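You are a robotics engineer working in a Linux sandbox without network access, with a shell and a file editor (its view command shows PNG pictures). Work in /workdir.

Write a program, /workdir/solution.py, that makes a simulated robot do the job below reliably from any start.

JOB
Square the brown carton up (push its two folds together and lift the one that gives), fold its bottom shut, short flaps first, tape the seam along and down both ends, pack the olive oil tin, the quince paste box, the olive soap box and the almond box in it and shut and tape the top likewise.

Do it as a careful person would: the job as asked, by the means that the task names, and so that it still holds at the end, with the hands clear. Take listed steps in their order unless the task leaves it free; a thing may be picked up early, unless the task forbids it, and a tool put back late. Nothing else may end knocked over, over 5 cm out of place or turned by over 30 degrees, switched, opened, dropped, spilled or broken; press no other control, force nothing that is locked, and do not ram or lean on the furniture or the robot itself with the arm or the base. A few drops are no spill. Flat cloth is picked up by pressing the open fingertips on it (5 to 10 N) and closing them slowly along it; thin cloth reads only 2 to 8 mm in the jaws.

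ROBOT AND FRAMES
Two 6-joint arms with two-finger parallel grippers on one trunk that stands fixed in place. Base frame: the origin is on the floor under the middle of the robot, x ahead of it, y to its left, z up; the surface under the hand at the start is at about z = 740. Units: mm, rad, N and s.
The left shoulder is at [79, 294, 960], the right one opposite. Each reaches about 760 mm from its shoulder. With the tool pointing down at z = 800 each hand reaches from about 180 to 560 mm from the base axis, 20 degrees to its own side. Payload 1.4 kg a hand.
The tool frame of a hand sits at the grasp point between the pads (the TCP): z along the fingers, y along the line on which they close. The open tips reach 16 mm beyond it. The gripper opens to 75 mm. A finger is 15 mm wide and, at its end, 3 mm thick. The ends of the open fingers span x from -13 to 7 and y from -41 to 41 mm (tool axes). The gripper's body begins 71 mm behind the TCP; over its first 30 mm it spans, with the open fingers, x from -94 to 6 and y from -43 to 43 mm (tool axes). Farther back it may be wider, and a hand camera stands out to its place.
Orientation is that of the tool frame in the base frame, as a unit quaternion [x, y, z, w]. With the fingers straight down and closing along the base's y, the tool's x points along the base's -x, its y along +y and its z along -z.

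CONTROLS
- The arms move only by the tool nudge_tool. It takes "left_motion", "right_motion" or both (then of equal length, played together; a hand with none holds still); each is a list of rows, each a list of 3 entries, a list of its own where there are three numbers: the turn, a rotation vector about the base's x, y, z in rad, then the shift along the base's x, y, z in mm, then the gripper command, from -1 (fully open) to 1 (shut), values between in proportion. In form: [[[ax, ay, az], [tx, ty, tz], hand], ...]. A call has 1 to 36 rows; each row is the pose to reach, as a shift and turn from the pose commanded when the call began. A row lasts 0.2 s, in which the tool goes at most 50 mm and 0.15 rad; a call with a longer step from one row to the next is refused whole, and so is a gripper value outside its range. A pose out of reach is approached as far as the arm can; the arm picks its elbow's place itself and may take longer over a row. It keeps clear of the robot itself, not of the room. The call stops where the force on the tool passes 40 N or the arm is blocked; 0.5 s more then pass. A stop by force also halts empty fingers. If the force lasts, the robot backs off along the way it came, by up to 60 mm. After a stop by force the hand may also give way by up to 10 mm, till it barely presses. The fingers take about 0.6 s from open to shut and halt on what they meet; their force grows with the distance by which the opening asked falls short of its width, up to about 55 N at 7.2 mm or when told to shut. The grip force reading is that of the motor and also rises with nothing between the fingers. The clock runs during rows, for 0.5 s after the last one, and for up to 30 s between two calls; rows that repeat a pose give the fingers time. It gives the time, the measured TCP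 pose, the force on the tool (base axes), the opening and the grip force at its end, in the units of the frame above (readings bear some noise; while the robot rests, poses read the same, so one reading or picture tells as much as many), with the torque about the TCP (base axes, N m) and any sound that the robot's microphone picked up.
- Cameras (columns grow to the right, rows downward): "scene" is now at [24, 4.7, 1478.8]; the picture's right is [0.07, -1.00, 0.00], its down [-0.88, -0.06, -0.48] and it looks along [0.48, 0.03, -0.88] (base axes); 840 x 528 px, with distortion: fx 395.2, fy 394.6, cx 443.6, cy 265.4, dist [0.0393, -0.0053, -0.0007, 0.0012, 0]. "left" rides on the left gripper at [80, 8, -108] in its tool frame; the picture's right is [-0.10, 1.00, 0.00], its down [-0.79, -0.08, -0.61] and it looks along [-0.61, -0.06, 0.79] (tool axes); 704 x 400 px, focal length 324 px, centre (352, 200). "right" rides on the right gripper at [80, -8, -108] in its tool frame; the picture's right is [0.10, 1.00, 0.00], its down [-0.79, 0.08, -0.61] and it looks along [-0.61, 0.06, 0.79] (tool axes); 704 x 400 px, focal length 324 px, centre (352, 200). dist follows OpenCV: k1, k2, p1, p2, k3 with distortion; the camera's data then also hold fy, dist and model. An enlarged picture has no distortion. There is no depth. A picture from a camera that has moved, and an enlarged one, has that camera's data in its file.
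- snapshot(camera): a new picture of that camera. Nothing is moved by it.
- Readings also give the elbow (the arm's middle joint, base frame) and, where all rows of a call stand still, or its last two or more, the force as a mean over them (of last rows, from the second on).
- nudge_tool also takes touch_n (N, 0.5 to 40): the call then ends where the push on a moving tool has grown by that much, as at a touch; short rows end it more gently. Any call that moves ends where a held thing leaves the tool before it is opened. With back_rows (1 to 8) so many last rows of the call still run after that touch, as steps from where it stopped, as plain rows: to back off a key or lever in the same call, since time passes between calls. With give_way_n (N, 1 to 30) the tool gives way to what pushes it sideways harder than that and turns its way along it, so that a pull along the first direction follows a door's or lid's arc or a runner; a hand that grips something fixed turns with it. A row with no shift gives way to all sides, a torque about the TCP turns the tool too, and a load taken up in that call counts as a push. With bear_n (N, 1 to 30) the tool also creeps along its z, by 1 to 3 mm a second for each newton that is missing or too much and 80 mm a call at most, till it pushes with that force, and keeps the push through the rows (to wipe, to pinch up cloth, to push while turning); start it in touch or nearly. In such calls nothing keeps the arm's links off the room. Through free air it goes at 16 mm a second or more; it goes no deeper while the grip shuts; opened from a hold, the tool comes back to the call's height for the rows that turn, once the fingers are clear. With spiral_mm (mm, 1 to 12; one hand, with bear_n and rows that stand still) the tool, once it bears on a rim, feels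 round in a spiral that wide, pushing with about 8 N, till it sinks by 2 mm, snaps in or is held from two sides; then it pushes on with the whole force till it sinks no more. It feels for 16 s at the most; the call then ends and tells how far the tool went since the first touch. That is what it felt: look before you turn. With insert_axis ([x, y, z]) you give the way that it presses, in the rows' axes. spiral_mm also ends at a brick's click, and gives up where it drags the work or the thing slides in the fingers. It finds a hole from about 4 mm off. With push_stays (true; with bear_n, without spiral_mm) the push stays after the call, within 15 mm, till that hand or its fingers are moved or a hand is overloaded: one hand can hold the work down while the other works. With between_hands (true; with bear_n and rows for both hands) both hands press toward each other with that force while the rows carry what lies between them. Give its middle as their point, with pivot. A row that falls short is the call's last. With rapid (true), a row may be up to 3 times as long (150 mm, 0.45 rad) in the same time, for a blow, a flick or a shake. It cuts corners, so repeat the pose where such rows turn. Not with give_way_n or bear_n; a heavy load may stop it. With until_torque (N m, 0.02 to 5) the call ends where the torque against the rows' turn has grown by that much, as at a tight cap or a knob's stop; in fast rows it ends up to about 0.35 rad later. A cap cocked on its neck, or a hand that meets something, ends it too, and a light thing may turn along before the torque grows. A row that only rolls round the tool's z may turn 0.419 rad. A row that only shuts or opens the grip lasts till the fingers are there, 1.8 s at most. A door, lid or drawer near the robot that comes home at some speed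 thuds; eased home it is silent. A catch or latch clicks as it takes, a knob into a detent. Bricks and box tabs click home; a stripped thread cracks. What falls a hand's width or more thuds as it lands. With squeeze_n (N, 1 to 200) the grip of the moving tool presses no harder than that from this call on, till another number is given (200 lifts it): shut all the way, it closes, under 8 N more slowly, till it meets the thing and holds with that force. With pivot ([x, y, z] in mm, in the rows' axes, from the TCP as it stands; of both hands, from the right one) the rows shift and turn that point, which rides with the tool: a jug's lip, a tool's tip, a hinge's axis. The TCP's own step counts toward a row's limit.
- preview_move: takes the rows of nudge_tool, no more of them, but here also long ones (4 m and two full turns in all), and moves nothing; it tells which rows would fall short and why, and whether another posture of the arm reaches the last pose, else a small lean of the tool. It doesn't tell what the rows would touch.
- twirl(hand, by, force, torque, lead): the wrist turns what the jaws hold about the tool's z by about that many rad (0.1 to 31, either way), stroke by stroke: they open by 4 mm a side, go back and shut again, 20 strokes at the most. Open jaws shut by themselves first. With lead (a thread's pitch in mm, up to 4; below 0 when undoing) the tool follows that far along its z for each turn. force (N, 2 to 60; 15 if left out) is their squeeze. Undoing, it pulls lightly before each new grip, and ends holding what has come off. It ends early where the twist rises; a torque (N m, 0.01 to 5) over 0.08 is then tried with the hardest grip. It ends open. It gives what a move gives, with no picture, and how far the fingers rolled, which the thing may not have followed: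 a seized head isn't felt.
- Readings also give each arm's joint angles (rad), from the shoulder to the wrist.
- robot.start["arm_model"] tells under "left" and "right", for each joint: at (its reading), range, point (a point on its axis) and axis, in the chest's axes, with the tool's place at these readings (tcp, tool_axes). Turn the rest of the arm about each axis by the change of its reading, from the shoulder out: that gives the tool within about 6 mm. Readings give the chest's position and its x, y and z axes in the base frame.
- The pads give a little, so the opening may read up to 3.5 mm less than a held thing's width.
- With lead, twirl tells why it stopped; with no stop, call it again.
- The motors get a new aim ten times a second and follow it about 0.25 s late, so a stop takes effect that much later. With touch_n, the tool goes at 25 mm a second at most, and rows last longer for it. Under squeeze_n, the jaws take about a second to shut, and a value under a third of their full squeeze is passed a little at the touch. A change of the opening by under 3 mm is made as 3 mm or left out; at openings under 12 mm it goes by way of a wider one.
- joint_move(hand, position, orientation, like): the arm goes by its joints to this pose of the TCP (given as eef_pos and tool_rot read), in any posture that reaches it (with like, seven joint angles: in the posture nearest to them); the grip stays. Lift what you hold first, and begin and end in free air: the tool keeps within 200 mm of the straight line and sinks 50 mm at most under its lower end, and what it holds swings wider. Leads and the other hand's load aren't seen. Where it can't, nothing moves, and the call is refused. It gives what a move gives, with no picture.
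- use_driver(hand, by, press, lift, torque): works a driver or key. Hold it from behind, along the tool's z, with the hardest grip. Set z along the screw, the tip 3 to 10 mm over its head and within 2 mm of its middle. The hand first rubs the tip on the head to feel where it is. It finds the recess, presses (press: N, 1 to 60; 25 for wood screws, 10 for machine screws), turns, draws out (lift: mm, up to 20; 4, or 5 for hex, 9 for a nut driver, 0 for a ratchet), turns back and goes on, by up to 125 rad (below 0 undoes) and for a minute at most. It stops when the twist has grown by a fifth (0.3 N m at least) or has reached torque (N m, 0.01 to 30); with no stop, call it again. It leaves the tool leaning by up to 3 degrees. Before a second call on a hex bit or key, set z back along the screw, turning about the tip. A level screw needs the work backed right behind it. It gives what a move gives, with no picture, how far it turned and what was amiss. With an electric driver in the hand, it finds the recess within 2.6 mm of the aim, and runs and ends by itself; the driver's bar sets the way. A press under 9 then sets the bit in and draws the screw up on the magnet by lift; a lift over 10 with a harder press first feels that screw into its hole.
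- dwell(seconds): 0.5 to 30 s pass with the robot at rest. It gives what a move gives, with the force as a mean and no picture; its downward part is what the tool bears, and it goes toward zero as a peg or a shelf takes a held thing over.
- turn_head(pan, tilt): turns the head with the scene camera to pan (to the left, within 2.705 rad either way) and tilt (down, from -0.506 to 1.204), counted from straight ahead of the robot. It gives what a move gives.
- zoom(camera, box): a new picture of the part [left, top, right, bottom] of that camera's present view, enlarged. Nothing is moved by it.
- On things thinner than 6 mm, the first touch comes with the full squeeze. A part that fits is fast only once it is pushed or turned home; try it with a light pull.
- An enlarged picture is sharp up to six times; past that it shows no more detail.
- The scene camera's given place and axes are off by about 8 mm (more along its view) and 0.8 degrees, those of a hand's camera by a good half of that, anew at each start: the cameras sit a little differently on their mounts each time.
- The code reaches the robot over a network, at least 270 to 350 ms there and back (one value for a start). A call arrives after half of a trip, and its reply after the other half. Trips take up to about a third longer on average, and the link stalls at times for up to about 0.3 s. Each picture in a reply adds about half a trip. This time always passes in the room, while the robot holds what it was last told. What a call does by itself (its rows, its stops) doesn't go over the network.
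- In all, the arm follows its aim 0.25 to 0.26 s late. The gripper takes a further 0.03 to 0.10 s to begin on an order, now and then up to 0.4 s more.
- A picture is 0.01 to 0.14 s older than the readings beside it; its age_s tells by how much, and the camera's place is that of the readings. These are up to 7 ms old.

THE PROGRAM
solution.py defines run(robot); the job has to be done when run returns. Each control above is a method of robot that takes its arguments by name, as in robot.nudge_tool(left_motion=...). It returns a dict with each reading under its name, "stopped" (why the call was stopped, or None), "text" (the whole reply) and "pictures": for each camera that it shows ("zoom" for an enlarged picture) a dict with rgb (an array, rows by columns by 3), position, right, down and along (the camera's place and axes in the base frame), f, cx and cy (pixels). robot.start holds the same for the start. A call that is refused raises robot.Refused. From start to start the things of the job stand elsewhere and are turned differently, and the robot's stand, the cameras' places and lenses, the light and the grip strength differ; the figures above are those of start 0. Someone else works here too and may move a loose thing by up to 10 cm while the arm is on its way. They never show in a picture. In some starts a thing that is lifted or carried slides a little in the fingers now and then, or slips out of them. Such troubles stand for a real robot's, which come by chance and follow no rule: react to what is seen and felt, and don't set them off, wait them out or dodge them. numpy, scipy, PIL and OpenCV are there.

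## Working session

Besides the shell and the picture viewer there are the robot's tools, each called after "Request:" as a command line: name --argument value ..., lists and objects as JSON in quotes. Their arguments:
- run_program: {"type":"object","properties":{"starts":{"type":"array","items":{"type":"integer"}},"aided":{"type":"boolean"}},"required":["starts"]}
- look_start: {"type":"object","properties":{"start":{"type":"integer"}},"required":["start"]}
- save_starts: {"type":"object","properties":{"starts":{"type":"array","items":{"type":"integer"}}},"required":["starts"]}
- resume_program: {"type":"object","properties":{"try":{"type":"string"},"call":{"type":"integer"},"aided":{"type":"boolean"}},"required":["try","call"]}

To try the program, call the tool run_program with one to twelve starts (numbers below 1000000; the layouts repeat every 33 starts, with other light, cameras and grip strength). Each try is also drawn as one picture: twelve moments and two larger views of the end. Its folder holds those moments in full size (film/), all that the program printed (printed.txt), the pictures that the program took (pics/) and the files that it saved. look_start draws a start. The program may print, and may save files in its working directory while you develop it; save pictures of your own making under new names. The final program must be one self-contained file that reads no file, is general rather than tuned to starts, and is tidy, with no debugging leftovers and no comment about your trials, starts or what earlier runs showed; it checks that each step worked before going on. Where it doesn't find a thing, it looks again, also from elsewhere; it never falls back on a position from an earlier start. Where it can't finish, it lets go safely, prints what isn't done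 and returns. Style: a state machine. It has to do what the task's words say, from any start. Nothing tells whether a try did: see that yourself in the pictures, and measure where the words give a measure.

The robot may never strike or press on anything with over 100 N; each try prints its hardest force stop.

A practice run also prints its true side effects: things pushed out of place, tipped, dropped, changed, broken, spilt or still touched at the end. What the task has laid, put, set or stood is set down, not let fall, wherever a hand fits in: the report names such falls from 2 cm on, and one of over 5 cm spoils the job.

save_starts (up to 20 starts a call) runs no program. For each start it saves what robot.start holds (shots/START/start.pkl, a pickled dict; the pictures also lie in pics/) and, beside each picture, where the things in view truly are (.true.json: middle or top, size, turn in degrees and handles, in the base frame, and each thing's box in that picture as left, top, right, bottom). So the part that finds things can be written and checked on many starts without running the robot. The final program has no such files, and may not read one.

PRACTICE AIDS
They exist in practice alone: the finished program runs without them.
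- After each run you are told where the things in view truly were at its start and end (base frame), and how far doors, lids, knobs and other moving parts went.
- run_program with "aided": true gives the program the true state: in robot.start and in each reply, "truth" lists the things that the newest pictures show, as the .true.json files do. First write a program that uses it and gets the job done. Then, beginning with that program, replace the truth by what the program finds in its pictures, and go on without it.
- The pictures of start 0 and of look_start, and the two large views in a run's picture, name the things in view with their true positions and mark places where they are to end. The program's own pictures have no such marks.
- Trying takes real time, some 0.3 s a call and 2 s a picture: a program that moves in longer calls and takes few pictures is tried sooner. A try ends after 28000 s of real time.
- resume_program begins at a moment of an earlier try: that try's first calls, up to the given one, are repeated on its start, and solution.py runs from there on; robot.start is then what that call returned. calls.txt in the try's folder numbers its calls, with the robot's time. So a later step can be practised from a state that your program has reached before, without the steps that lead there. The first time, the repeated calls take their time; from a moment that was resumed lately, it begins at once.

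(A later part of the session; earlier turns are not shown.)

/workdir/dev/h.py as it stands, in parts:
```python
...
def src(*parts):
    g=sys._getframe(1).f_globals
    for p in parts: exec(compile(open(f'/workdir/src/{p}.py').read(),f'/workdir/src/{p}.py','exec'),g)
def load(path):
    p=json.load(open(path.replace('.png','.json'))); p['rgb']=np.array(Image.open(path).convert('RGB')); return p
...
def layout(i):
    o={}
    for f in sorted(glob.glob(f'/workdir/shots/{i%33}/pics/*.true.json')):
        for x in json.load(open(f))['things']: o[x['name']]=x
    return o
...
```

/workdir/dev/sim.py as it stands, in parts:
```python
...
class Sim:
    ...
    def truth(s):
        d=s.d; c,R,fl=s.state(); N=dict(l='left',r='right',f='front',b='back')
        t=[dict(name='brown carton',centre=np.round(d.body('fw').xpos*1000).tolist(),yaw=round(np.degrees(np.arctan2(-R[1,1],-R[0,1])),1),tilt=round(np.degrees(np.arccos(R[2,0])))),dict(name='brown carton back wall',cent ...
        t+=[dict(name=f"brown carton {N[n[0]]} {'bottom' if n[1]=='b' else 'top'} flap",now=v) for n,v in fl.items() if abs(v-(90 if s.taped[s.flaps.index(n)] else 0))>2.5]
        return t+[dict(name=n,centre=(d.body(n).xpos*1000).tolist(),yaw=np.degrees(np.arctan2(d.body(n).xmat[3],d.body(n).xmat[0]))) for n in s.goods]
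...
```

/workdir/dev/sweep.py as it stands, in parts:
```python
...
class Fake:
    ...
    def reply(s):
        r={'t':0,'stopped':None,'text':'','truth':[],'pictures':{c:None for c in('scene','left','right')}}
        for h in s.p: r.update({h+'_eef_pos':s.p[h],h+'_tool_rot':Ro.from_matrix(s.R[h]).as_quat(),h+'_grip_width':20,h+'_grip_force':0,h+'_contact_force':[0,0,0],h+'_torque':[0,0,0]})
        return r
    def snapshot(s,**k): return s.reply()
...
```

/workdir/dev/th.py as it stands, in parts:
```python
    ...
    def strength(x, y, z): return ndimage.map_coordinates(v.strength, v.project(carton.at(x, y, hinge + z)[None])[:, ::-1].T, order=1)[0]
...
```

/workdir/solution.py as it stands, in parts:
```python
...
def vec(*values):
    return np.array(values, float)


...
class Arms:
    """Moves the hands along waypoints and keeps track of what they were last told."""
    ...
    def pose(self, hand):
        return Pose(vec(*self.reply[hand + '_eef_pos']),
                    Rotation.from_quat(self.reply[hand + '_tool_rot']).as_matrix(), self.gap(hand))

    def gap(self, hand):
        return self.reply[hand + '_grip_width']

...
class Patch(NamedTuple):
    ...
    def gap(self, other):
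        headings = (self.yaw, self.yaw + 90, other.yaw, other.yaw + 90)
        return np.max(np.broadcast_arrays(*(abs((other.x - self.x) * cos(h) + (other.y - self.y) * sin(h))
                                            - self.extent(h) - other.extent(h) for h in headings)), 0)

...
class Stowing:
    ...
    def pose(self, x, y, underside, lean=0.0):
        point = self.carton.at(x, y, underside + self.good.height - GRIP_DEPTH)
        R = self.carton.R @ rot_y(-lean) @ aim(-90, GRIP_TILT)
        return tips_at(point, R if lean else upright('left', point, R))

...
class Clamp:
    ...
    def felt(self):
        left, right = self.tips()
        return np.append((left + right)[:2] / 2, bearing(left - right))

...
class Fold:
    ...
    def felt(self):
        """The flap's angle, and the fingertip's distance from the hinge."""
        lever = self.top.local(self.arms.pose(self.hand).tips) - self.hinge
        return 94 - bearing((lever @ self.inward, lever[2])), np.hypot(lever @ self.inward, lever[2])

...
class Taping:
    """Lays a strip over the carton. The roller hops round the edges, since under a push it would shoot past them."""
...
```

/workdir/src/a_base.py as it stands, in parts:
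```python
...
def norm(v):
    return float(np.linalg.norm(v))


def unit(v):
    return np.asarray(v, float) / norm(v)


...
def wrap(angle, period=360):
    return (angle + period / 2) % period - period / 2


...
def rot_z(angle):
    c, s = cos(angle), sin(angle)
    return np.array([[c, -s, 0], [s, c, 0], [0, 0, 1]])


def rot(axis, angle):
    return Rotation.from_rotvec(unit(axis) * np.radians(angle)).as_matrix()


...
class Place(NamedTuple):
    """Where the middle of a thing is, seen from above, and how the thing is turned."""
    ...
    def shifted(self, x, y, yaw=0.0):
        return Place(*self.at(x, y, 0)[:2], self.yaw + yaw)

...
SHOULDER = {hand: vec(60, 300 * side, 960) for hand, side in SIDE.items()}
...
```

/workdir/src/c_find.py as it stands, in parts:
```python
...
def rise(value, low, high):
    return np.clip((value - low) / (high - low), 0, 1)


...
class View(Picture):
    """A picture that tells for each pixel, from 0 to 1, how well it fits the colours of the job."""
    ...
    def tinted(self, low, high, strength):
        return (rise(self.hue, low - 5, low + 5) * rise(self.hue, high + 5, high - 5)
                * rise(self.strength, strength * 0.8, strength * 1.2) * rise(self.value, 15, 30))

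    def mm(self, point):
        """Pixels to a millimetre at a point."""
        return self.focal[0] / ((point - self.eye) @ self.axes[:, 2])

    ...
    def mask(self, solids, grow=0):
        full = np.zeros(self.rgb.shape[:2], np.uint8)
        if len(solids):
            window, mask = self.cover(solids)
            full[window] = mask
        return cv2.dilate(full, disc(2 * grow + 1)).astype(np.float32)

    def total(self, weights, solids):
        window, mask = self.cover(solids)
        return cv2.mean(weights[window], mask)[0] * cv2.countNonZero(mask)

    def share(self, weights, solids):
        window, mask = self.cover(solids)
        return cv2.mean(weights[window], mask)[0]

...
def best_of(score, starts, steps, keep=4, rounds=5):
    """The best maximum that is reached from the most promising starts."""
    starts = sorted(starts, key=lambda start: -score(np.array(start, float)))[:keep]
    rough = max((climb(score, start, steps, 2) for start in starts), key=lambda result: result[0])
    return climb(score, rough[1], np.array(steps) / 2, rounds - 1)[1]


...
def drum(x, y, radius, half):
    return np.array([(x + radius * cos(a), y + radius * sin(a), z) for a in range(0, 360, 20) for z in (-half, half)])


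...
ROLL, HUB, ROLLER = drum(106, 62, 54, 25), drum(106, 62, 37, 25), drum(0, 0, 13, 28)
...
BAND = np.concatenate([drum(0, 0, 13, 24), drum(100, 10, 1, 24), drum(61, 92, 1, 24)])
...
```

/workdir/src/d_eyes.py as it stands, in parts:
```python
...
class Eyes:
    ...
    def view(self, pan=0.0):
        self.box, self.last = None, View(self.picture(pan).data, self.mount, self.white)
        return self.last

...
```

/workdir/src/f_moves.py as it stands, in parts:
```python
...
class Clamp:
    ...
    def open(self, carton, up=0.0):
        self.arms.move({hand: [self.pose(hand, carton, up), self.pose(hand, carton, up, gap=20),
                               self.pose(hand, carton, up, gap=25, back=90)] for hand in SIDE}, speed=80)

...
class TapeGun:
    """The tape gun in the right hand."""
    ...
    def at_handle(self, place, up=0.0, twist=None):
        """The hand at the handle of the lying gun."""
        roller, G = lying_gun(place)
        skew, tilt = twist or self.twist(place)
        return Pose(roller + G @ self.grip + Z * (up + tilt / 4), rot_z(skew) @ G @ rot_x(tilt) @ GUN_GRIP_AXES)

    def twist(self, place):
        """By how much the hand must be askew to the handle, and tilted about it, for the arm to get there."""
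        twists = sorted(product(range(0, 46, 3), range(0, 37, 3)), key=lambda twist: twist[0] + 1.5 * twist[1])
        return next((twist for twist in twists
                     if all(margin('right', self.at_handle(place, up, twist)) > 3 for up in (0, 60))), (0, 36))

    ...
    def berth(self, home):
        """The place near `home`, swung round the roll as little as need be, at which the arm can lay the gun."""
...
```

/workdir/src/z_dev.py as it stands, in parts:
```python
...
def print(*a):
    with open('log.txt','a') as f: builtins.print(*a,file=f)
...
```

```bash
cd /workdir/dev; cat > t_roller3.py <<'E'
from h import *
import pickle
src('a_base','b_pic','c_find','d_eyes','e_plan','f_moves')
def find_roller(view, roller, G, k=0.6):
    ray = unit(roller - view.eye)
    across = unit(np.cross(ray, Z))
    def origin(values):
        return roller + across * values[0] + np.cross(ray, across) * values[1]
    def solids(values):
        return [origin(values) + points @ (rot(ray, values[2]) @ G).T for points in (ROLL, BAND)]
    warm=view.tinted(275, 355, 0.45)
    top=np.percentile(view.strength[(warm*view.mask(solids((0,0,0)),30*view.mm(roller)))>0.5],85)
    orange = view.tinted(275, 355, k*top)
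    weights = orange - (1 - orange) * rise(view.value, 45, 70)*(1-view.tinted(185, 240, 0.4)) - 0.2
    starts = [(x, y, 0) for x in range(-60, 61, 10) for y in range(-60, 61, 10)]
    values = best_of(lambda v: view.total(weights, solids(v)[:1]) + 2 * view.total(weights, solids(v)[1:]), starts, (5, 5, 3))
    return view.share(orange, solids(values)[1:]), origin(values),round(top,2),values.round()
D=[d for d in pickle.load(open('rollers.pkl','rb')) if d[0][:3]!='120']
V=[View(load(d[2]),np.array(d[3]),np.array(d[4])) for d in D]
for k in map(float,sys.argv[1:]):
  E=[];print('k',k)
  for v,(run,n,f,mount,white,roller,G,true,G2,c) in zip(V,D):
    g,est,*more=find_roller(v,roller,G,k)
    C=rot_z(c[2]); ray=unit(true-v.eye); e=est-true; a=(e-ray*(e@ray))@C; E.append([*a,g])
    if norm(a)>5.5 or g<0.62: print('  ',run,n,round(g,2),a,*more,(true-roller)@C)
  print(len(E),np.median(E,0).round(2).tolist(),np.std(E,0))
E
time python3 t_roller3.py 0.5 0.6 0.7
```

```text
k 0.5
   122_start35 176 0.78 [  1.7 -17.8  17.5] 1.36 [ 14. -34.  -8.] [-8.  -8.9  6.9]
   123_start35 176 0.78 [  2.8 -17.8  17.8] 1.35 [ 13. -34.  -7.] [-8.2 -8.7  7. ]
   124_start38 169 0.79 [-0.  -4.1  3.9] 1.31 [  9. -19.  -3.] [ -2.9 -15.2   6.4]
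   124_start38 475 0.84 [-0.  -5.6  4.8] 1.27 [ 10. -21.  -3.] [ -1.9 -15.5   6.3]
   124_start38 698 0.85 [-1.8 -7.2  5.5] 1.26 [  8. -25.  -3.] [  2.3 -13.1  10.8]
   124_start41 141 0.82 [-3.8 -4.5  3. ] 1.34 [ 8. -1. -3.] [-5.1  7.5  3.6]
   124_start41 394 0.82 [-2.  -7.5  5.8] 1.3 [10. -2. -3.] [-8.4  5.8 -0.6]
   124_start41 441 0.81 [-3.6 -3.9  2.1] 1.31 [ 6.  2. -3.] [-4.4  7.   1.3]
   124_start41 487 0.82 [-2.9 -6.4  4.4] 1.3 [10.  0. -3.] [-7.4  5.4 -1.2]
   124_start41 535 0.82 [-2.7 -8.   5.9] 1.29 [ 9. -4. -3.] [-5.7  4.6  0.6]
   124_start41 581 0.82 [-2.9 -4.7  3. ] 1.29 [11.  3. -3.] [-9.3  6.6 -0.2]
   124_start41 627 0.81 [-2.5 -6.3  4.5] 1.3 [ 9.  0. -3.] [-7.2  6.  -0.7]
   124_start41 674 0.81 [-1.4 -5.8  4.4] 1.29 [10. -1. -2.] [-9.7  5.7  1.1]
   124_start42 442 0.8 [-2.  -4.5  3.2] 1.27 [10. -7. -3.] [-6.2 -2.8  3.4]
   124_start43 166 0.83 [ 0.  -5.2  4.9] 1.32 [ -5. -18.   0.] [ 9.7 -6.3  5.7]
   124_start45 186 0.77 [ -0.1 -13.6  12.9] 1.4 [ -1. -32.  -2.] [10.3 -9.4  7.5]
   124_start45 246 0.81 [ -0.3 -12.   11.5] 1.42 [ -0. -32.   0.] [  8.1 -11.6   8.8]
   124_start46 172 0.77 [  4.4 -33.6  32.6] 1.43 [ -6. -40.   0.] [ 6.1 18.3  6.5]
   124_start46 224 0.8 [  2.1 -34.4  33.6] 1.46 [  0. -42.   1.] [ 2.1 18.7  8.9]
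   124_start47 214 0.81 [  5.8 -24.7  23.5] 1.38 [ 21. -18.  -9.] [-21.1   0.5 -16.7]
   126_start43 162 0.82 [-0.6 -9.8 10.3] 1.35 [  2. -18.  -0.] [ 3.5 -6.4  0. ]
   130_start53 139 0.82 [-0.4 -7.4  8.2] 1.35 [  1. -20.  -0.] [ 4.  -8.5  4.2]
   130_start53 175 0.82 [ 0.  -8.2  9.1] 1.34 [  0. -21.   0.] [ 3.6 -8.6  4.1]
   130_start53 193 0.81 [ 0.3 -5.1  5.7] 1.35 [ -1. -17.   0.] [ 3.5 -8.8  4.1]
   130_start53 210 0.82 [-2.9 -9.   9.4] 1.34 [  0. -22.   0.] [ 6.4 -9.4  4.1]
   130_start53 229 0.81 [-1.8 -7.3  7.8] 1.34 [ -1. -20.   0.] [ 5.4 -9.5  3.6]
   130_start55 152 0.8 [-1.5 -5.7  5.8] 1.39 [ -5. -15.  -1.] [ 7.6  2.7 10. ]
   130_start56 157 0.81 [-0.8 -4.3  4.5] 1.3 [ 5. -3. -2.] [-5.   7.   3.7]
   130_start56 195 0.81 [-0.2 -4.1  4.6] 1.3 [ 3. -2. -3.] [-4.   9.8  4.2]
   130_start56 279 0.8 [ 0.3 -6.2  6.8] 1.3 [ 5. -7. -1.] [-5.7  6.   3.1]
   130_start57 369 0.82 [-5.6 -2.8  0.1] 1.31 [-25.  -8.   0.] [31.6  5.6  3.2]
   156_start62 168 0.8 [-3.2 -6.   5.4] 1.31 [18.  5. -6.] [-14.9   6.1  -7.7]
   156_start62 428 0.8 [-2.1 -5.9  4.7] 1.3 [ 5.  0. -2.] [-3.1  5.4 -3.2]
   156_start63 156 0.76 [15.9 -0.9  6.2] 1.26 [-46.  -9.  10.] [21.4 32.7 24.9]
   156_start66 366 0.8 [ 0.2 -9.2  9.8] 1.35 [  1. -18.  -0.] [ 4.5 -9.4 -3.6]
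   156_start68 448 0.79 [-1.1 -8.4  7.6] 1.28 [25. -2. -9.] [-19.1 -11.1 -17.1]
   156_start70 197 0.81 [-2.1 -4.2  4. ] 1.38 [ 23.  -1. -10.] [-21.2   2.3   1.6]
   156_start70 290 0.79 [-2.  -4.7  4.6] 1.42 [ 4. -8. -3.] [-1.2  2.2  3.9]
   156_start70 330 0.78 [-2.2 -6.   5.9] 1.42 [ 2. -9. -3.] [1.5 1.2 1.8]
   156_start71 465 0.82 [ -2.3 -13.5  12. ] 1.39 [  5. -30.  -2.] [  8.2 -15.8   1.1]
   156_start72 204 0.79 [ 0.6 -4.7  5.1] 1.36 [12. -1. -3.] [-11.8  -1.5  -5.9]
   156_start72 450 0.79 [-1.3 -8.5  7.5] 1.33 [-1. -9.  0.] [ 5.7 -1.8 -5.4]
96 [-0.92, -3.2, 2.87, 0.81] [2.5 5.9 5.8 0. ]
k 0.6
   122_start35 176 0.71 [  2.5 -17.1  17. ] 1.36 [ 13. -33.  -7.] [-8.  -8.9  6.9]
   123_start35 176 0.72 [  2.3 -17.   17. ] 1.35 [ 13. -33.  -7.] [-8.2 -8.7  7. ]
   124_start38 169 0.73 [-1.1 -5.9  5.2] 1.31 [ 11. -21.  -4.] [ -2.9 -15.2   6.4]
   124_start38 266 0.75 [ 0.7 -5.2  5.1] 1.3 [  7. -24.  -3.] [ -1.6 -14.   10.6]
   124_start38 525 0.7 [-1.6 -5.1  3.9] 1.25 [ 10. -22.  -4.] [ -0.9 -14.6  10.6]
   124_start38 574 0.7 [-0.4 -5.8  4.8] 1.26 [  9. -24.  -3.] [ -0.6 -14.4  11.4]
   124_start38 698 0.78 [-1.5 -7.1  5.5] 1.26 [  7. -25.  -3.] [  2.3 -13.1  10.8]
   124_start38 746 0.71 [-0.8 -6.9  5.7] 1.25 [ 11. -26.  -4.] [ -1.3 -15.5  11. ]
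   124_start41 141 0.77 [-1.3 -4.1  3.5] 1.34 [ 5. -1. -2.] [-5.1  7.5  3.6]
   124_start41 394 0.76 [-1.4 -8.3  6.7] 1.3 [10. -3. -3.] [-8.4  5.8 -0.6]
   124_start41 441 0.76 [-3.2 -8.2  6. ] 1.31 [ 8. -4. -3.] [-4.4  7.   1.3]
   124_start41 487 0.76 [-2.9 -6.4  4.4] 1.3 [10.  0. -3.] [-7.4  5.4 -1.2]
   124_start41 535 0.76 [ -2.1 -12.    9.5] 1.29 [ 10. -10.  -3.] [-5.7  4.6  0.6]
   124_start41 581 0.75 [-1.4 -6.6  5.1] 1.29 [10. -0. -3.] [-9.3  6.6 -0.2]
   124_start41 627 0.75 [-2.  -9.1  7. ] 1.3 [10. -4. -3.] [-7.2  6.  -0.7]
   124_start41 674 0.74 [-1.  -5.9  4.7] 1.29 [10. -1. -3.] [-9.7  5.7  1.1]
   124_start42 442 0.73 [-1.8 -5.7  4.3] 1.27 [11. -9. -4.] [-6.2 -2.8  3.4]
   124_start42 492 0.74 [ -2.8 -10.6   8.1] 1.27 [15. -8. -6.] [-8.1 -2.4 -4.4]
   124_start45 186 0.69 [-0.9 -8.   7.3] 1.4 [ -2. -24.  -2.] [10.3 -9.4  7.5]
   124_start45 246 0.76 [ -0.5 -12.   11.5] 1.42 [  0. -32.   0.] [  8.1 -11.6   8.8]
   124_start46 172 0.72 [  3.2 -33.   31.7] 1.43 [ -5. -39.   0.] [ 6.1 18.3  6.5]
   124_start46 224 0.75 [ -0.5 -34.5  32.9] 1.46 [  2. -41.  -1.] [ 2.1 18.7  8.9]
   124_start47 214 0.7 [-2.8 -4.2  3.2] 1.38 [24. 12. -8.] [-21.1   0.5 -16.7]
   126_start43 162 0.75 [ -0.1 -11.1  11.9] 1.35 [  2. -21.   0.] [ 3.5 -6.4  0. ]
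   130_start48 161 0.74 [-0.9 -5.   5.1] 1.31 [11. -9. -4.] [-8.4 -3.5  2.4]
   130_start48 204 0.74 [-0.5 -7.6  8.1] 1.29 [ 12. -13.  -6.] [-9.7 -3.6  1.4]
   130_start50 168 0.75 [-1.4 -8.2  8.4] 1.35 [-10. -17.  -2.] [13.6  1.8  5.6]
   130_start50 199 0.74 [-0.4 -5.3  5.3] 1.37 [-9. -6. -2.] [9.5 5.1 0.3]
   130_start50 234 0.76 [-0.6 -5.7  6. ] 1.35 [-10. -12.  -3.] [11.4  2.6  4.7]
   130_start50 290 0.74 [ 0.1 -4.5  5. ] 1.36 [-11. -10.  -3.] [12.   1.5  3.2]
   130_start51 132 0.74 [ -0.8 -10.3  10.9] 1.35 [17. -8. -7.] [-14.1   2.9  -2.6]
   130_start51 388 0.75 [ 0.2 -7.5  7.2] 1.32 [15. -2. -6.] [-14.5   2.9  -4.8]
   130_start53 139 0.77 [ 0.9 -7.5  8.6] 1.35 [ -1. -21.   0.] [ 4.  -8.5  4.2]
   130_start53 157 0.77 [ -2.5 -11.9  12.1] 1.35 [  0. -26.   0.] [ 7.7 -7.5  4.3]
   130_start53 175 0.77 [ 0.6 -8.1  9.1] 1.34 [ -1. -21.   0.] [ 3.6 -8.6  4.1]
   130_start53 193 0.77 [ 0.1 -8.5  9.4] 1.35 [  0. -22.   0.] [ 3.5 -8.8  4.1]
   130_start53 229 0.77 [-2.1 -9.1  9.7] 1.34 [  0. -22.   0.] [ 5.4 -9.5  3.6]
   130_start55 152 0.75 [ -1.2 -11.2  12. ] 1.39 [ -4. -23.  -2.] [ 7.6  2.7 10. ]
   130_start56 157 0.75 [-1.  -7.2  7.5] 1.3 [ 6. -8. -2.] [-5.   7.   3.7]
   130_start56 195 0.75 [-0.7 -4.8  5.3] 1.3 [ 4. -3. -3.] [-4.   9.8  4.2]
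   130_start56 218 0.74 [-0.6 -6.4  7.1] 1.31 [ 2. -6. -2.] [-2.1  7.   1.2]
   130_start56 241 0.74 [-0.9 -4.8  5.6] 1.31 [ 3. -4. -3.] [-2.4  6.2  0.8]
   130_start56 279 0.74 [ 0.9 -6.   6.8] 1.3 [ 5. -7. -2.] [-5.7  6.   3.1]
   130_start57 161 0.74 [ 0.4 -4.2  4.7] 1.34 [10. -2. -3.] [-10.6   4.6   1.7]
   130_start57 369 0.74 [ -1.4 -13.1  11.6] 1.31 [-25. -23.   1.] [31.6  5.6  3.2]
   156_start62 168 0.76 [-3.2 -6.   5.4] 1.31 [18.  5. -6.] [-14.9   6.1  -7.7]
   156_start62 428 0.75 [-3.4 -9.3  7.3] 1.3 [ 8. -4. -3.] [-3.1  5.4 -3.2]
   156_start63 156 0.67 [14.  -5.8 10.8] 1.26 [-42. -15.   8.] [21.4 32.7 24.9]
   156_start65 280 0.74 [ 0.2 -6.3  6.5] 1.38 [-26.  -2.   0.] [25.8 11.4 -6. ]
   156_start66 277 0.71 [-2.5 -7.6  7.4] 1.36 [  9. -11.  -6.] [-4.  -3.7 -1.8]
   156_start66 322 0.75 [-1.3 -4.8  4.6] 1.34 [ 5. -4. -3.] [-1.7 -6.4 -9.2]
   156_start66 366 0.73 [ 0.2 -9.2  9.8] 1.35 [  1. -18.  -0.] [ 4.5 -9.4 -3.6]
   156_start66 634 0.73 [-1.9 -7.7  6.6] 1.35 [  8. -12.  -2.] [-1.1 -6.7 -1.6]
   156_start66 672 0.76 [-1.5 -8.8  7.7] 1.34 [  6. -11.  -3.] [ 0.4 -5.  -4.5]
   156_start66 710 0.75 [-1.4 -4.3  3.4] 1.34 [ 3. -4. -2.] [ 0.5 -3.4 -4.3]
   156_start66 750 0.76 [-1.3 -6.9  6. ] 1.33 [ 5. -7. -2.] [ 0.6 -6.4 -8.8]
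   156_start68 448 0.73 [ -0.5 -10.3   9.6] 1.28 [25. -5. -9.] [-19.1 -11.1 -17.1]
   156_start70 197 0.74 [-2.7 -4.3  4. ] 1.38 [ 24.  -1. -11.] [-21.2   2.3   1.6]
   156_start70 264 0.75 [-1.4 -7.   7.3] 1.42 [  6. -12.  -2.] [-2.6 -0.7  3.3]
   156_start70 290 0.75 [-2.  -4.7  4.6] 1.42 [ 4. -8. -3.] [-1.2  2.2  3.9]
   156_start70 330 0.74 [-2.  -4.2  4. ] 1.42 [ 1. -6. -3.] [1.5 1.2 1.8]
   156_start72 204 0.74 [ 0.7 -4.9  5.4] 1.36 [12. -2. -3.] [-11.8  -1.5  -5.9]
   156_start72 450 0.72 [-1.  -9.4  8.3] 1.33 [ -1. -11.   0.] [ 5.7 -1.8 -5.4]
96 [-0.93, -5.25, 5.11, 0.74] [2.  5.3 5.1 0. ]
k 0.7
   122_start35 176 0.58 [-1.1  0.1 -0.4] 1.36 [11. -9. -4.] [-8.  -8.9  6.9]
   123_start35 176 0.59 [-1.8 -2.5  1.9] 1.35 [ 13. -12.  -6.] [-8.2 -8.7  7. ]
   124_start38 475 0.59 [-0.1 -0.7  0.6] 1.27 [  8. -15.  -3.] [ -1.9 -15.5   6.3]
   124_start38 525 0.55 [-1.2 -1.5  0.9] 1.25 [  8. -18.  -3.] [ -0.9 -14.6  10.6]
   124_start38 574 0.55 [-1.7 -1.9  1. ] 1.26 [  8. -19.  -3.] [ -0.6 -14.4  11.4]
   124_start38 623 0.57 [ 1.1 -0.7  1. ] 1.23 [  6. -18.  -2.] [ -0.9 -14.1  10.8]
   124_start38 746 0.56 [ 0.9 -0.5  0.8] 1.25 [  7. -19.  -2.] [ -1.3 -15.5  11. ]
   124_start41 141 0.68 [-2.2 -5.3  4.4] 1.34 [ 6. -2. -2.] [-5.1  7.5  3.6]
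   124_start41 487 0.67 [-2.9 -6.4  4.4] 1.3 [10.  0. -3.] [-7.4  5.4 -1.2]
   124_start41 535 0.68 [-2.6 -4.2  2.7] 1.29 [ 8.  0. -3.] [-5.7  4.6  0.6]
   124_start41 581 0.65 [-1.5 -6.4  4.9] 1.29 [10.  0. -3.] [-9.3  6.6 -0.2]
   124_start41 627 0.67 [-4.9 -4.8  2.4] 1.3 [11.  3. -4.] [-7.2  6.  -0.7]
   124_start41 674 0.64 [-1.4 -5.8  4.4] 1.29 [10. -1. -3.] [-9.7  5.7  1.1]
   124_start42 214 0.66 [-3.1 -5.4  4.2] 1.36 [15. -4. -6.] [-9.6 -4.3 -4.4]
   124_start42 442 0.63 [-1.4 -4.3  3.2] 1.27 [10. -7. -3.] [-6.2 -2.8  3.4]
   124_start43 166 0.69 [-2.9 -4.5  3.1] 1.32 [ -2. -15.  -3.] [ 9.7 -6.3  5.7]
   124_start45 186 0.57 [-0.3 -2.6  2.4] 1.4 [ -5. -18.  -1.] [10.3 -9.4  7.5]
   124_start45 278 0.62 [-1.7 -2.8  2.1] 1.42 [  0. -17.  -2.] [  6.4 -10.9   7.2]
   124_start46 172 0.58 [  1.8 -33.7  31.9] 1.43 [ -3. -39.  -0.] [ 6.1 18.3  6.5]
   124_start46 224 0.64 [ -0.6 -34.1  32.5] 1.46 [  2. -40.   0.] [ 2.1 18.7  8.9]
   124_start47 149 0.58 [-2.3 -2.1  1.3] 1.37 [26. 32. -9.] [-25.5   0.2 -42.5]
   124_start47 214 0.59 [-3.5 -3.   1.9] 1.38 [24. 13. -8.] [-21.1   0.5 -16.7]
   126_start43 162 0.68 [ -3.2 -10.    9.6] 1.35 [  5. -18.  -2.] [ 3.5 -6.4  0. ]
   130_start48 331 0.63 [-2.5 -3.8  4.1] 1.29 [12. -6. -6.] [-9.7 -1.1  0.6]
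   130_start48 376 0.63 [-3.6 -3.9  3.5] 1.3 [15. -6. -6.] [-10.1  -4.3  -0.7]
   130_start50 168 0.64 [-2.6 -3.9  3.3] 1.35 [-10. -10.  -3.] [13.6  1.8  5.6]
   130_start50 199 0.62 [-0.6 -4.7  4.6] 1.37 [-9. -5. -3.] [9.5 5.1 0.3]
   130_start50 253 0.62 [ 1.7 -8.9 10. ] 1.36 [-13. -17.  -1.] [13.   4.1  4.9]
   130_start50 290 0.64 [-0.1 -9.9 10.8] 1.36 [-10. -18.  -3.] [12.   1.5  3.2]
   130_start51 132 0.63 [-0.3 -4.8  5.1] 1.35 [14.  0. -6.] [-14.1   2.9  -2.6]
   130_start51 388 0.66 [ 0.2 -7.3  7. ] 1.32 [15. -1. -6.] [-14.5   2.9  -4.8]
   130_start53 139 0.71 [ 0.9 -7.5  8.6] 1.35 [ -1. -21.   0.] [ 4.  -8.5  4.2]
   130_start53 157 0.71 [ -2.5 -11.9  12.1] 1.35 [  0. -26.   0.] [ 7.7 -7.5  4.3]
   130_start53 175 0.72 [ 0.6 -8.1  9.1] 1.34 [ -1. -21.   0.] [ 3.6 -8.6  4.1]
   130_start53 193 0.71 [ 0.1 -8.5  9.4] 1.35 [  0. -22.   0.] [ 3.5 -8.8  4.1]
   130_start53 210 0.72 [-2.9 -9.   9.4] 1.34 [  0. -22.   0.] [ 6.4 -9.4  4.1]
   130_start53 229 0.72 [-2.1 -9.1  9.7] 1.34 [  0. -22.   0.] [ 5.4 -9.5  3.6]
   130_start55 152 0.64 [ -1.1 -11.6  12.4] 1.39 [ -4. -24.  -1.] [ 7.6  2.7 10. ]
   130_start56 157 0.67 [-0.9 -5.   5.2] 1.3 [ 5. -4. -2.] [-5.   7.   3.7]
   130_start56 195 0.67 [-0.7 -4.8  5.3] 1.3 [ 4. -3. -3.] [-4.   9.8  4.2]
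   130_start56 218 0.66 [ 0.5 -5.   5.7] 1.31 [ 1. -4. -2.] [-2.1  7.   1.2]
   130_start56 279 0.66 [ 0.6 -6.1  6.8] 1.3 [ 5. -7. -2.] [-5.7  6.   3.1]
   130_start57 161 0.6 [-0.5 -2.3  2.3] 1.34 [10.  1. -3.] [-10.6   4.6   1.7]
   130_start57 369 0.62 [  2.6 -28.3  27.4] 1.31 [-23. -46.   1.] [31.6  5.6  3.2]
   130_start59 125 0.7 [ 0.5 -5.3  5.9] 1.35 [ 0. -5.  1.] [-0.8  6.4  1.8]
   156_start62 168 0.68 [-1.6 -4.7  4.4] 1.31 [16.  6. -4.] [-14.9   6.1  -7.7]
   156_start63 156 0.56 [13.9 -6.7 11.7] 1.26 [-42. -16.   8.] [21.4 32.7 24.9]
   156_start63 185 0.61 [-4.4 -2.3  2. ] 1.4 [ 24. -13. -22.] [-18.5  -3.5  13.7]
   156_start64 182 0.59 [ 1.2 -0.4  0.8] 1.3 [18. 22. -6.] [-25.8  17.9  -8.7]
   156_start64 436 0.62 [-1.4 -1.5  0.9] 1.27 [12. 19. -5.] [-18.8  18.1  -4.1]
   156_start65 280 0.63 [ -0.3 -10.9  11.1] 1.38 [-24.  -9.   1.] [25.8 11.4 -6. ]
   156_start66 149 0.62 [-2.7 -2.7  2.1] 1.36 [10. -6. -5.] [-4.9 -8.3 -1.6]
   156_start66 191 0.61 [-2.3 -2.   1.5] 1.35 [ 6. -4. -4.] [-1.8 -4.5 -1.2]
   156_start66 234 0.61 [-0.3 -1.   0.9] 1.36 [ 7. -3. -5.] [-5.4 -4.7 -0.9]
   156_start66 277 0.6 [-1.4 -2.5  2.3] 1.36 [ 7. -4. -4.] [-4.  -3.7 -1.8]
   156_start68 448 0.64 [-0.9 -5.   4.5] 1.28 [24.  2. -8.] [-19.1 -11.1 -17.1]
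   156_start70 197 0.62 [-2.8 -3.9  3.6] 1.38 [ 24.  -1. -11.] [-21.2   2.3   1.6]
   156_start70 224 0.61 [-3.3 -3.   2.5] 1.38 [ 22.   1. -10.] [-19.5   3.2   2.4]
   156_start70 264 0.67 [-1.3 -7.2  7.5] 1.42 [  6. -12.  -2.] [-2.6 -0.7  3.3]
   156_start70 290 0.67 [ -1.6 -10.5  11.3] 1.42 [  5. -16.  -2.] [-1.2  2.2  3.9]
   156_start70 330 0.66 [-2.5 -9.5  9.7] 1.42 [  3. -14.  -3.] [1.5 1.2 1.8]
   156_start70 352 0.66 [ -1.6 -10.8  11.6] 1.43 [  1. -12.  -3.] [ 2.5  2.8 -2.7]
   156_start71 465 0.59 [-2.6 -2.4  1.3] 1.39 [  1. -15.  -2.] [  8.2 -15.8   1.1]
   158_start70 197 0.63 [-3.8 -3.3  2.6] 1.37 [ 24.  -1. -11.] [-20.2   1.7   2.5]
96 [-1.16, -3.42, 3.08, 0.64] [2.1 5.6 5.6 0. ]
real	0m54.936s
user	0m52.475s
sys	0m1.460s
```

```bash
cd /workdir/dev; cat > t_roller3.py <<'E'
from h import *
import pickle
src('a_base','b_pic','c_find','d_eyes','e_plan','f_moves')
def find_roller(view, roller, G, k=0.6, w=4):
    orange, vivid = view.tinted(275, 355, 0.45), view.tinted(275, 355, k)
    weights = orange - (1 - orange) * rise(view.value, 45, 70) - 0.2
    ray = unit(roller - view.eye)
    across = unit(np.cross(ray, Z))
    def origin(values):
        return roller + across * values[0] + np.cross(ray, across) * values[1]
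    def solids(values, *parts):
        return [origin(values) + points @ (rot(ray, values[2]) @ G).T for points in parts]
    TIP_=drum(0,0,13,22)
    def score(v):
        return (view.total(weights, solids(v,ROLL)) + 2 * view.total(weights, solids(v,BAND))
                + w*(view.total(vivid, solids(v,TIP_)) - view.total(vivid, solids(v,BEYOND))))
    # the direction in which the band's end points, seen along the ray
    d=-(G@unit((80,50,0))); d=unit(d-ray*(d@ray)); BEYOND=TIP_+G.T@d*26
    starts = [(x, y, 0) for x in range(-60, 61, 10) for y in range(-60, 61, 10)]
    values = best_of(score, starts, (5, 5, 3))
    return view.share(orange, solids(values,BAND)), origin(values),values.round()
D=[d for d in pickle.load(open('rollers.pkl','rb')) if d[0][:3]!='120']
V=[View(load(d[2]),np.array(d[3]),np.array(d[4])) for d in D]
for k,w in eval(sys.argv[1]):
  E=[];o=[]
  for v,(run,n,f,mount,white,roller,G,true,G2,c) in zip(V,D):
    g,est,*more=find_roller(v,roller,G,k,w)
    C=rot_z(c[2]); ray=unit(true-v.eye); e=est-true; a=(e-ray*(e@ray))@C; E.append([*a,g])
    if norm(a)>6.5 or g<0.62: o.append(f'{run[:3]}_{run[9:]}@{n}:{a[0]:.0f},{a[2]:.0f}')
  print(k,w,len(E),np.median(E,0).round(2).tolist(),np.std(E,0),len(o),*o[:14])
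E
time python3 t_roller3.py '[(0.7,0),(0.7,4),(0.8,4),(0.9,4),(0.8,10)]'
```

```text
0.7 0 96 [-0.61, 0.09, -0.37, 0.87] [2.7 6.5 6.5 0. ] 12 123_35@176:2,16 124_46@172:2,33 124_46@224:2,34 124_47@214:4,25 130_53@157:-3,-11 156_63@156:16,3 156_70@197:2,-9 156_70@224:-6,-17 156_70@264:-1,-7 156_70@330:-1,-8 156_70@352:-2,-15 158_70@197:1,-9
0.7 4 96 [0.31, 0.34, -0.18, 0.87] [2.4 5.6 5.5 0. ] 7 124_46@172:7,38 124_46@224:2,36 156_63@156:16,3 156_70@197:2,-6 156_70@264:-0,-7 156_70@330:-0,-7 158_70@197:-0,-5
0.8 4 96 [0.08, 0.17, -0.13, 0.87] [2.5 5.5 5.5 0. ] 5 124_46@172:7,38 124_46@224:3,36 156_63@156:17,3 156_70@330:-1,-7 158_70@197:-0,-5
0.9 4 96 [0.02, 0.09, -0.13, 0.87] [2.6 5.4 5.2 0. ] 3 124_46@172:7,38 124_46@224:-3,33 156_63@156:16,3
0.8 10 96 [-0.04, 0.12, -0.11, 0.87] [2.3 5.9 6.  0. ] 4 124_46@172:12,43 124_46@224:-3,33 156_63@156:9,24 156_64@182:7,1
real	1m29.111s
user	1m25.301s
sys	0m1.735s
```

```bash
cd /workdir; ./sh 124_start46 3 420 172 156_start63:156 156_start63:185
```

```text
(no output)
```

View /workdir/m.png

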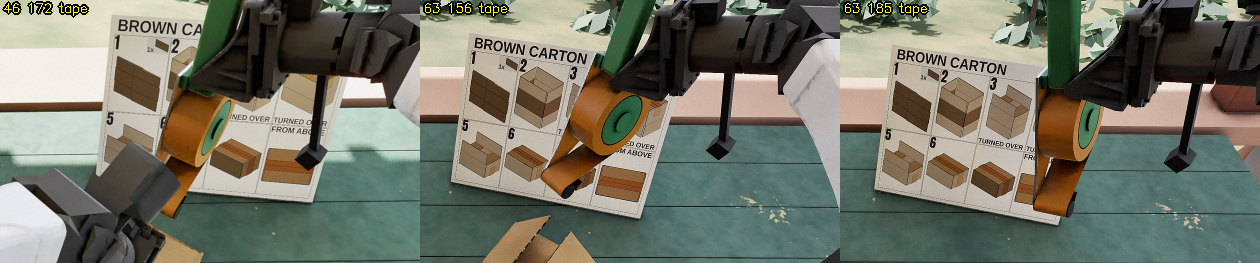

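```bash
cd /workdir; sed -n 145,175p runs/156_start63/calls.txt | cut -c1-220; ./sh 156_start63 4 320 144-156
```

```text
145 354.9 s nudge_tool
146 355.4 s zoom
147 356.1 s zoom
148 362.5 s nudge_tool
149 362.9 s zoom
150 364.8 s nudge_tool
151 366.7 s nudge_tool
152 369.0 s nudge_tool
153 371.7 s nudge_tool
154 379.7 s nudge_tool
155 380.8 s nudge_tool
156 381.2 s zoom
157 385.0 s nudge_tool
158 385.4 s zoom
159 391.6 s nudge_tool
160 392.0 s zoom
161 395.7 s nudge_tool
162 397.4 s nudge_tool
163 399.9 s nudge_tool
164 401.3 s nudge_tool
165 402.6 s nudge_tool
166 403.9 s nudge_tool
167 406.3 s nudge_tool
168 408.6 s nudge_tool
169 410.6 s nudge_tool
170 412.3 s nudge_tool
171 416.6 s nudge_tool
172 418.5 s nudge_tool
173 420.0 s nudge_tool
174 421.3 s nudge_tool
175 424.1 s nudge_tool
```

View /workdir/m.png

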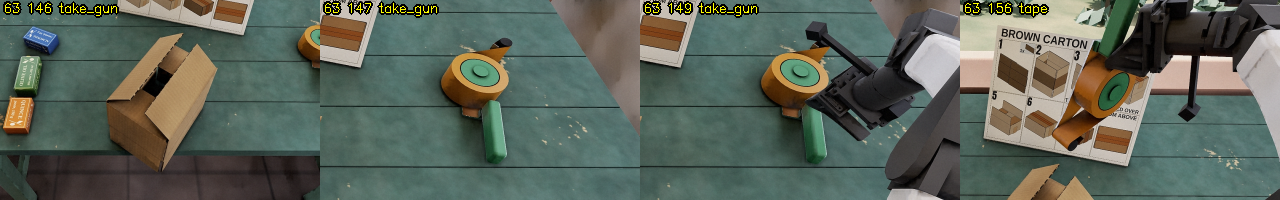

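```bash
cd /workdir; TR=1 ./dv check_tape 156_start63 144; cat > dev/gtrace.py <<'E'
_am=Arms.move
def _m(s,paths,*a,**k):
    _am(s,paths,*a,**k); j=s.robot.job
    if 'right' in paths and s.robot.tag in DT and s.gap('right')<45 and s.robot.n>DN:
        n=s.robot.n; s.robot.snapshot(camera='right'); g=s.robot.truth.get('green tape gun'); p=s.pose('right'); r,G=j.gun.felt()
        print('  G',n,'gap',s.gap('right'),s.reply['right_grip_force'],g and ('centre in gun axes',(vec(*g['centre'])-r)@G,'handle',(vec(*g['handles'][0])-r)@G,g['tilt']))
Arms.move=_m
DT=('take_gun','tape'); DN=0
def _stop(s): raise ValueError('enough')
Taping.run=_stop
E
cat dev/gtrace.py >> solution.py; python3 -m py_compile solution.py
```

```text
(no output)
```

Request:
resume_program --try "156_start63" --call 144 --aided true

```text
start 63: the program ran to its end; ended at 400 s after 21 calls; force stops 0; side effects: parcel gun is still touched; picture: runs/159_start63/film.png
truly, at the start (base frame, mm): brown carton middle [452.0, -75.0, 742.0], turned -72.0 degrees; olive oil tin middle [492.0, 117.0, 759.0], turned 8.0 degrees; brown carton inside top [410.0, -89.0, 818.0], turned -72.0 degrees; quince paste box middle [454.0, 220.0, 756.0], turned 169.0 degrees; olive soap box middle [687.0, 134.0, 755.0], turned 128.0 degrees; almond box middle [700.0, 265.0, 759.0], turned 65.0 degrees; brown carton left bottom flap middle [361.0, -67.0, 748.0], turned to 0.0 degrees (shut 90.0, open 0.0); brown carton front bottom flap middle [368.0, -102.0, 742.0], turned to 0.0 degrees (shut 90.0, open 0.0); brown carton back bottom flap middle [413.0, -245.0, 751.0], turned to 0.0 degrees (shut 90.0, open 0.0); brown carton left wall middle [442.0, -42.0, 748.0], turned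 to 2.0 degrees (shut 90.0, open 0.0); brown carton back wall middle [498.0, -218.0, 751.0], turned to 178.0 degrees (shut 90.0, open 0.0); brown carton left top flap middle [523.0, -16.0, 748.0], turned to 0.0 degrees (shut 90.0, open 0.0); brown carton front top flap middle [537.0, -48.0, 742.0], turned to 0.0 degrees (shut 90.0, open 0.0); brown carton back top flap middle [582.0, -191.0, 751.0], turned to 0.0 degrees (shut 90.0, open 0.0)
truly, at the end (base frame, mm): brown carton middle [384.0, -138.0, 866.0], turned -34.0 degrees; olive oil tin middle [570.0, 281.0, 759.0], turned 0.0 degrees; brown carton inside top [427.0, -75.0, 911.0], turned -34.0 degrees; quince paste box middle [440.0, 284.0, 756.0], turned 180.0 degrees; olive soap box middle [447.0, 394.0, 755.0], turned 156.0 degrees; almond box middle [700.0, 265.0, 759.0], turned 65.0 degrees; green tape gun middle [615.0, -239.0, 1126.0], turned 128.0 degrees; brown carton front bottom flap middle [401.0, -113.0, 941.0], turned to 52.0 degrees (shut 90.0, open 0.0); brown carton back bottom flap middle [460.0, -38.0, 943.0], turned to 47.6 degrees (shut 90.0, open 0.0); brown carton left bottom flap middle [368.0, -36.0, 910.0], turned to 94.6 degrees (shut 90.0, open 0.0); brown carton right bottom flap middle [492.0, -117.0, 912.0], turned to 91.8 degrees (shut 90.0, open 0.0); brown carton left wall middle [338.0, -13.0, 866.0], turned to 87.4 degrees (shut 90.0, open 0.0); brown carton back wall middle [476.0, -15.0, 866.0], turned to 92.6 degrees (shut 90.0, open 0.0); brown carton left top flap middle [338.0, -13.0, 782.0], turned to 0.0 degrees (shut 90.0, open 0.0); brown carton front top flap middle [384.0, -138.0, 778.0], turned to -0.5 degrees (shut 90.0, open 0.0); brown carton back top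 flap middle [476.0, -16.0, 778.0], turned to 1.4 degrees (shut 90.0, open 0.0)
truly, parts that move: brown carton left bottom flap turns from 90 (shut) to 0 (open) degrees: 0 at the start, -1.8 to 162.4 on the way, 94.6 at the end; brown carton front bottom flap turns from 90 (shut) to 0 (open) degrees: 0 at the start, -1 to 90.5 on the way, 52 at the end; brown carton back bottom flap turns from 90 (shut) to 0 (open) degrees: 0 at the start, -1.3 to 81.7 on the way, 47.6 at the end; brown carton left wall turns from 90 (shut) to 0 (open) degrees: 2 at the start, 2 to 135 on the way, 87.4 at the end; brown carton back wall turns from 90 (shut) to 0 (open) degrees: 178 at the start, 45 to 178 on the way, 92.6 at the end; brown carton left top flap turns from 90 (shut) to 0 (open) degrees: 0 at the start, 0 to 0 on the way, 0 at the end; brown carton front top flap turns from 90 (shut) to 0 (open) degrees: 0 at the start, -0.7 to 5.4 on the way, -0.5 at the end; brown carton back top flap turns from 90 (shut) to 0 (open) degrees: 0 at the start, 0 to 3.1 on the way, 1.4 at the end
```

```bash
cd /workdir; cat runs/159*/log.txt | cut -c1-200; ./sh 159 3 420 144-170
```

```text
[144 t0] survey
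[144 t0] take_gun
  G 145 gap 0.0 41.3 None
    carton [427. -74.  56.] err [ 1.1 -2.8  0. ] g0.88  t90 fbf=52 
    gun [ 644.  -580.5  -14.5] no truth
  G 153 gap 19.9 52.9 ('centre in gun axes', array([154.5,  67.5,  37.9]), 'handle', array([248.8,  74.2,  25.2]), 1)
  G 155 gap 18.6 53.3 ('centre in gun axes', array([155.1,  68.8,  42.4]), 'handle', array([249.9,  77. ,  37.3]), 2)
[156 t377] take_gun
[156 t377] tape
  G 158 gap 18.4 52.6 ('centre in gun axes', array([143.5,  54.4,  29.9]), 'handle', array([237.7,  71.8,  31. ]), 86)
    roller off [27.5 42.5 29.3] slope 106 tilt 86
    roller err [ 30.4 -29.4 -27.4] across [19.6  3.2  3.5]
  G 161 gap 18.4 52.5 ('centre in gun axes', array([142.2,  68.7, -24.2]), 'handle', array([235.2,  86.5, -24.2]), 88)
    carton [427. -74.  56.] err [ 1.9 -2.8  0.4] g0.89 [50.8] t90 bbf=48 bw=93 fbf=52 ftf=-0 lbf=95 rbf=92 rtf=-0 
              ^^^^^^^^^^^^^^^^^^^^^^^^^^
ValueError: enough
```

View /workdir/m.png

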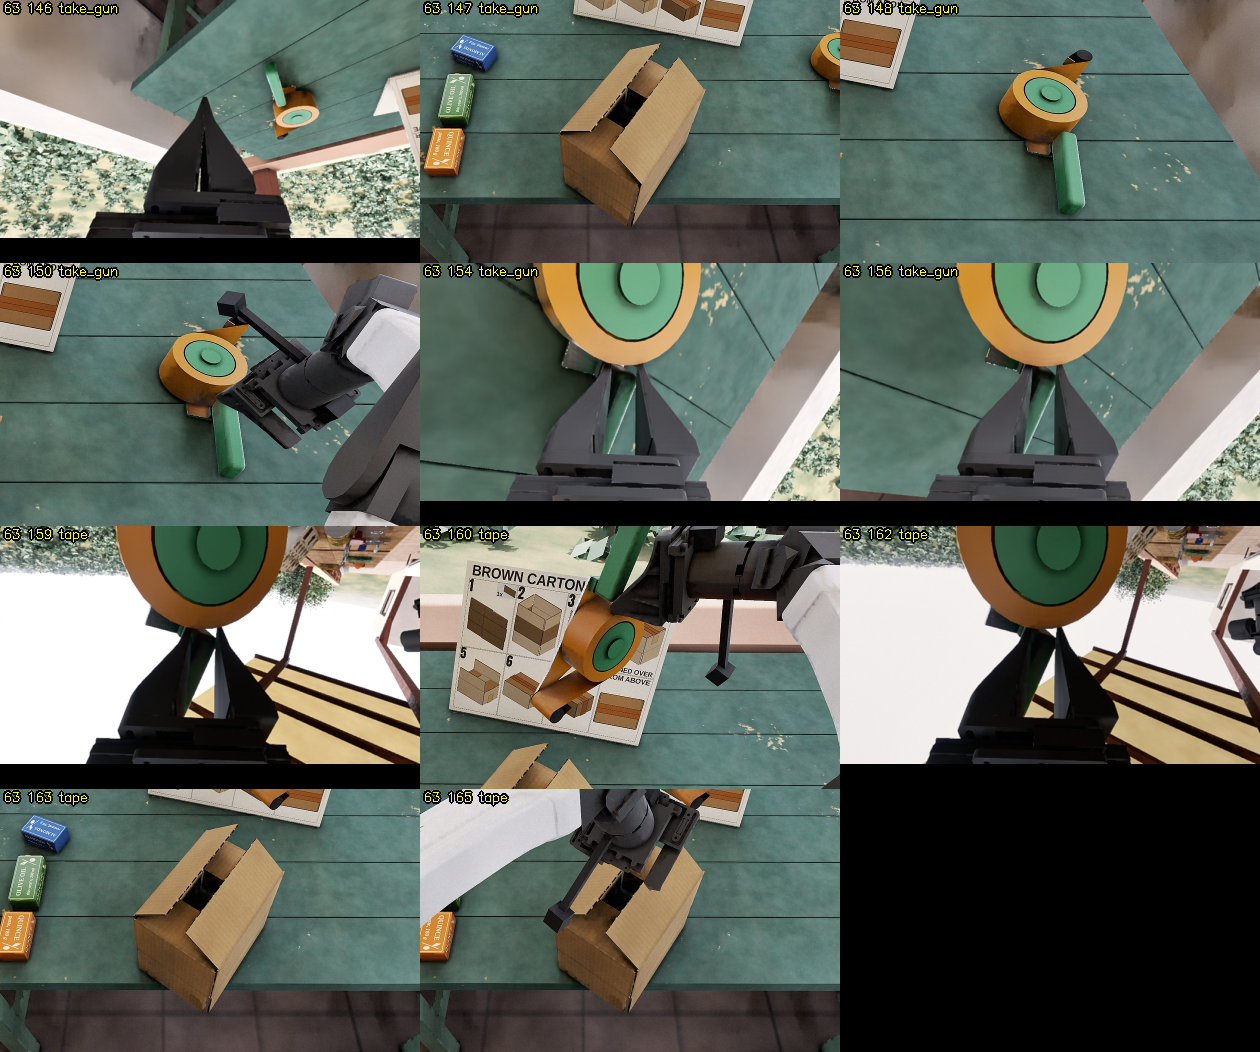

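```bash
cd /workdir/dev; cat > t_twist.py <<'E'
from h import *
src('a_base','b_pic','c_find','d_eyes','e_plan','f_moves')
g=TapeGun(None)
for i in range(33):
    t=layout(i).get('green tape gun')
    if not t: print(i,'none'); continue
    p=Place(*t['centre'][:2],t['yaw']).shifted(141,-51,180); p=Place(*t['centre'][:2],t['yaw']+180).shifted(-141,51)
    h=g.at_handle(p,0,(0,0)).p; b=g.berth(p)
    print(i,vec(*t['centre'][:2]),round(wrap(p.yaw)),'grip',h[:2].round(),round(norm(h[:2]-SHOULDER['right'][:2])),g.twist(p),'berth',round(b.yaw-p.yaw),g.twist(b))
E
python3 t_twist.py; grep -h 'gun \[' ../runs/156_start63/log.txt | head
```

```text
0 none
1 none
2 none
3 none
4 none
5 none
6 none
7 none
8 none
9 none
10 none
11 none
12 none
13 none
14 [ 424. -486.] -170 grip [ 381. -507.] 382 (12, 0) berth 12 (0, 0)
15 [ 526. -522.] -150 grip [ 493. -556.] 503 (0, 0) berth 0 (0, 0)
16 none
17 none
18 none
19 none
20 none
21 none
22 none
23 none
24 [ 520. -512.] -165 grip [ 479. -536.] 481 (15, 0) berth 12 (0, 0)
25 none
26 none
27 none
28 none
29 none
30 none
31 none
32 none
    gun [ 644.3 -578.2  -16. ] no truth
    gun [ 644.4 -581.   -14.5] no truth
    gun [ 625. -520.   29.] err [ 0.8 -1.3  0. ] g0.71 tilt0 
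```

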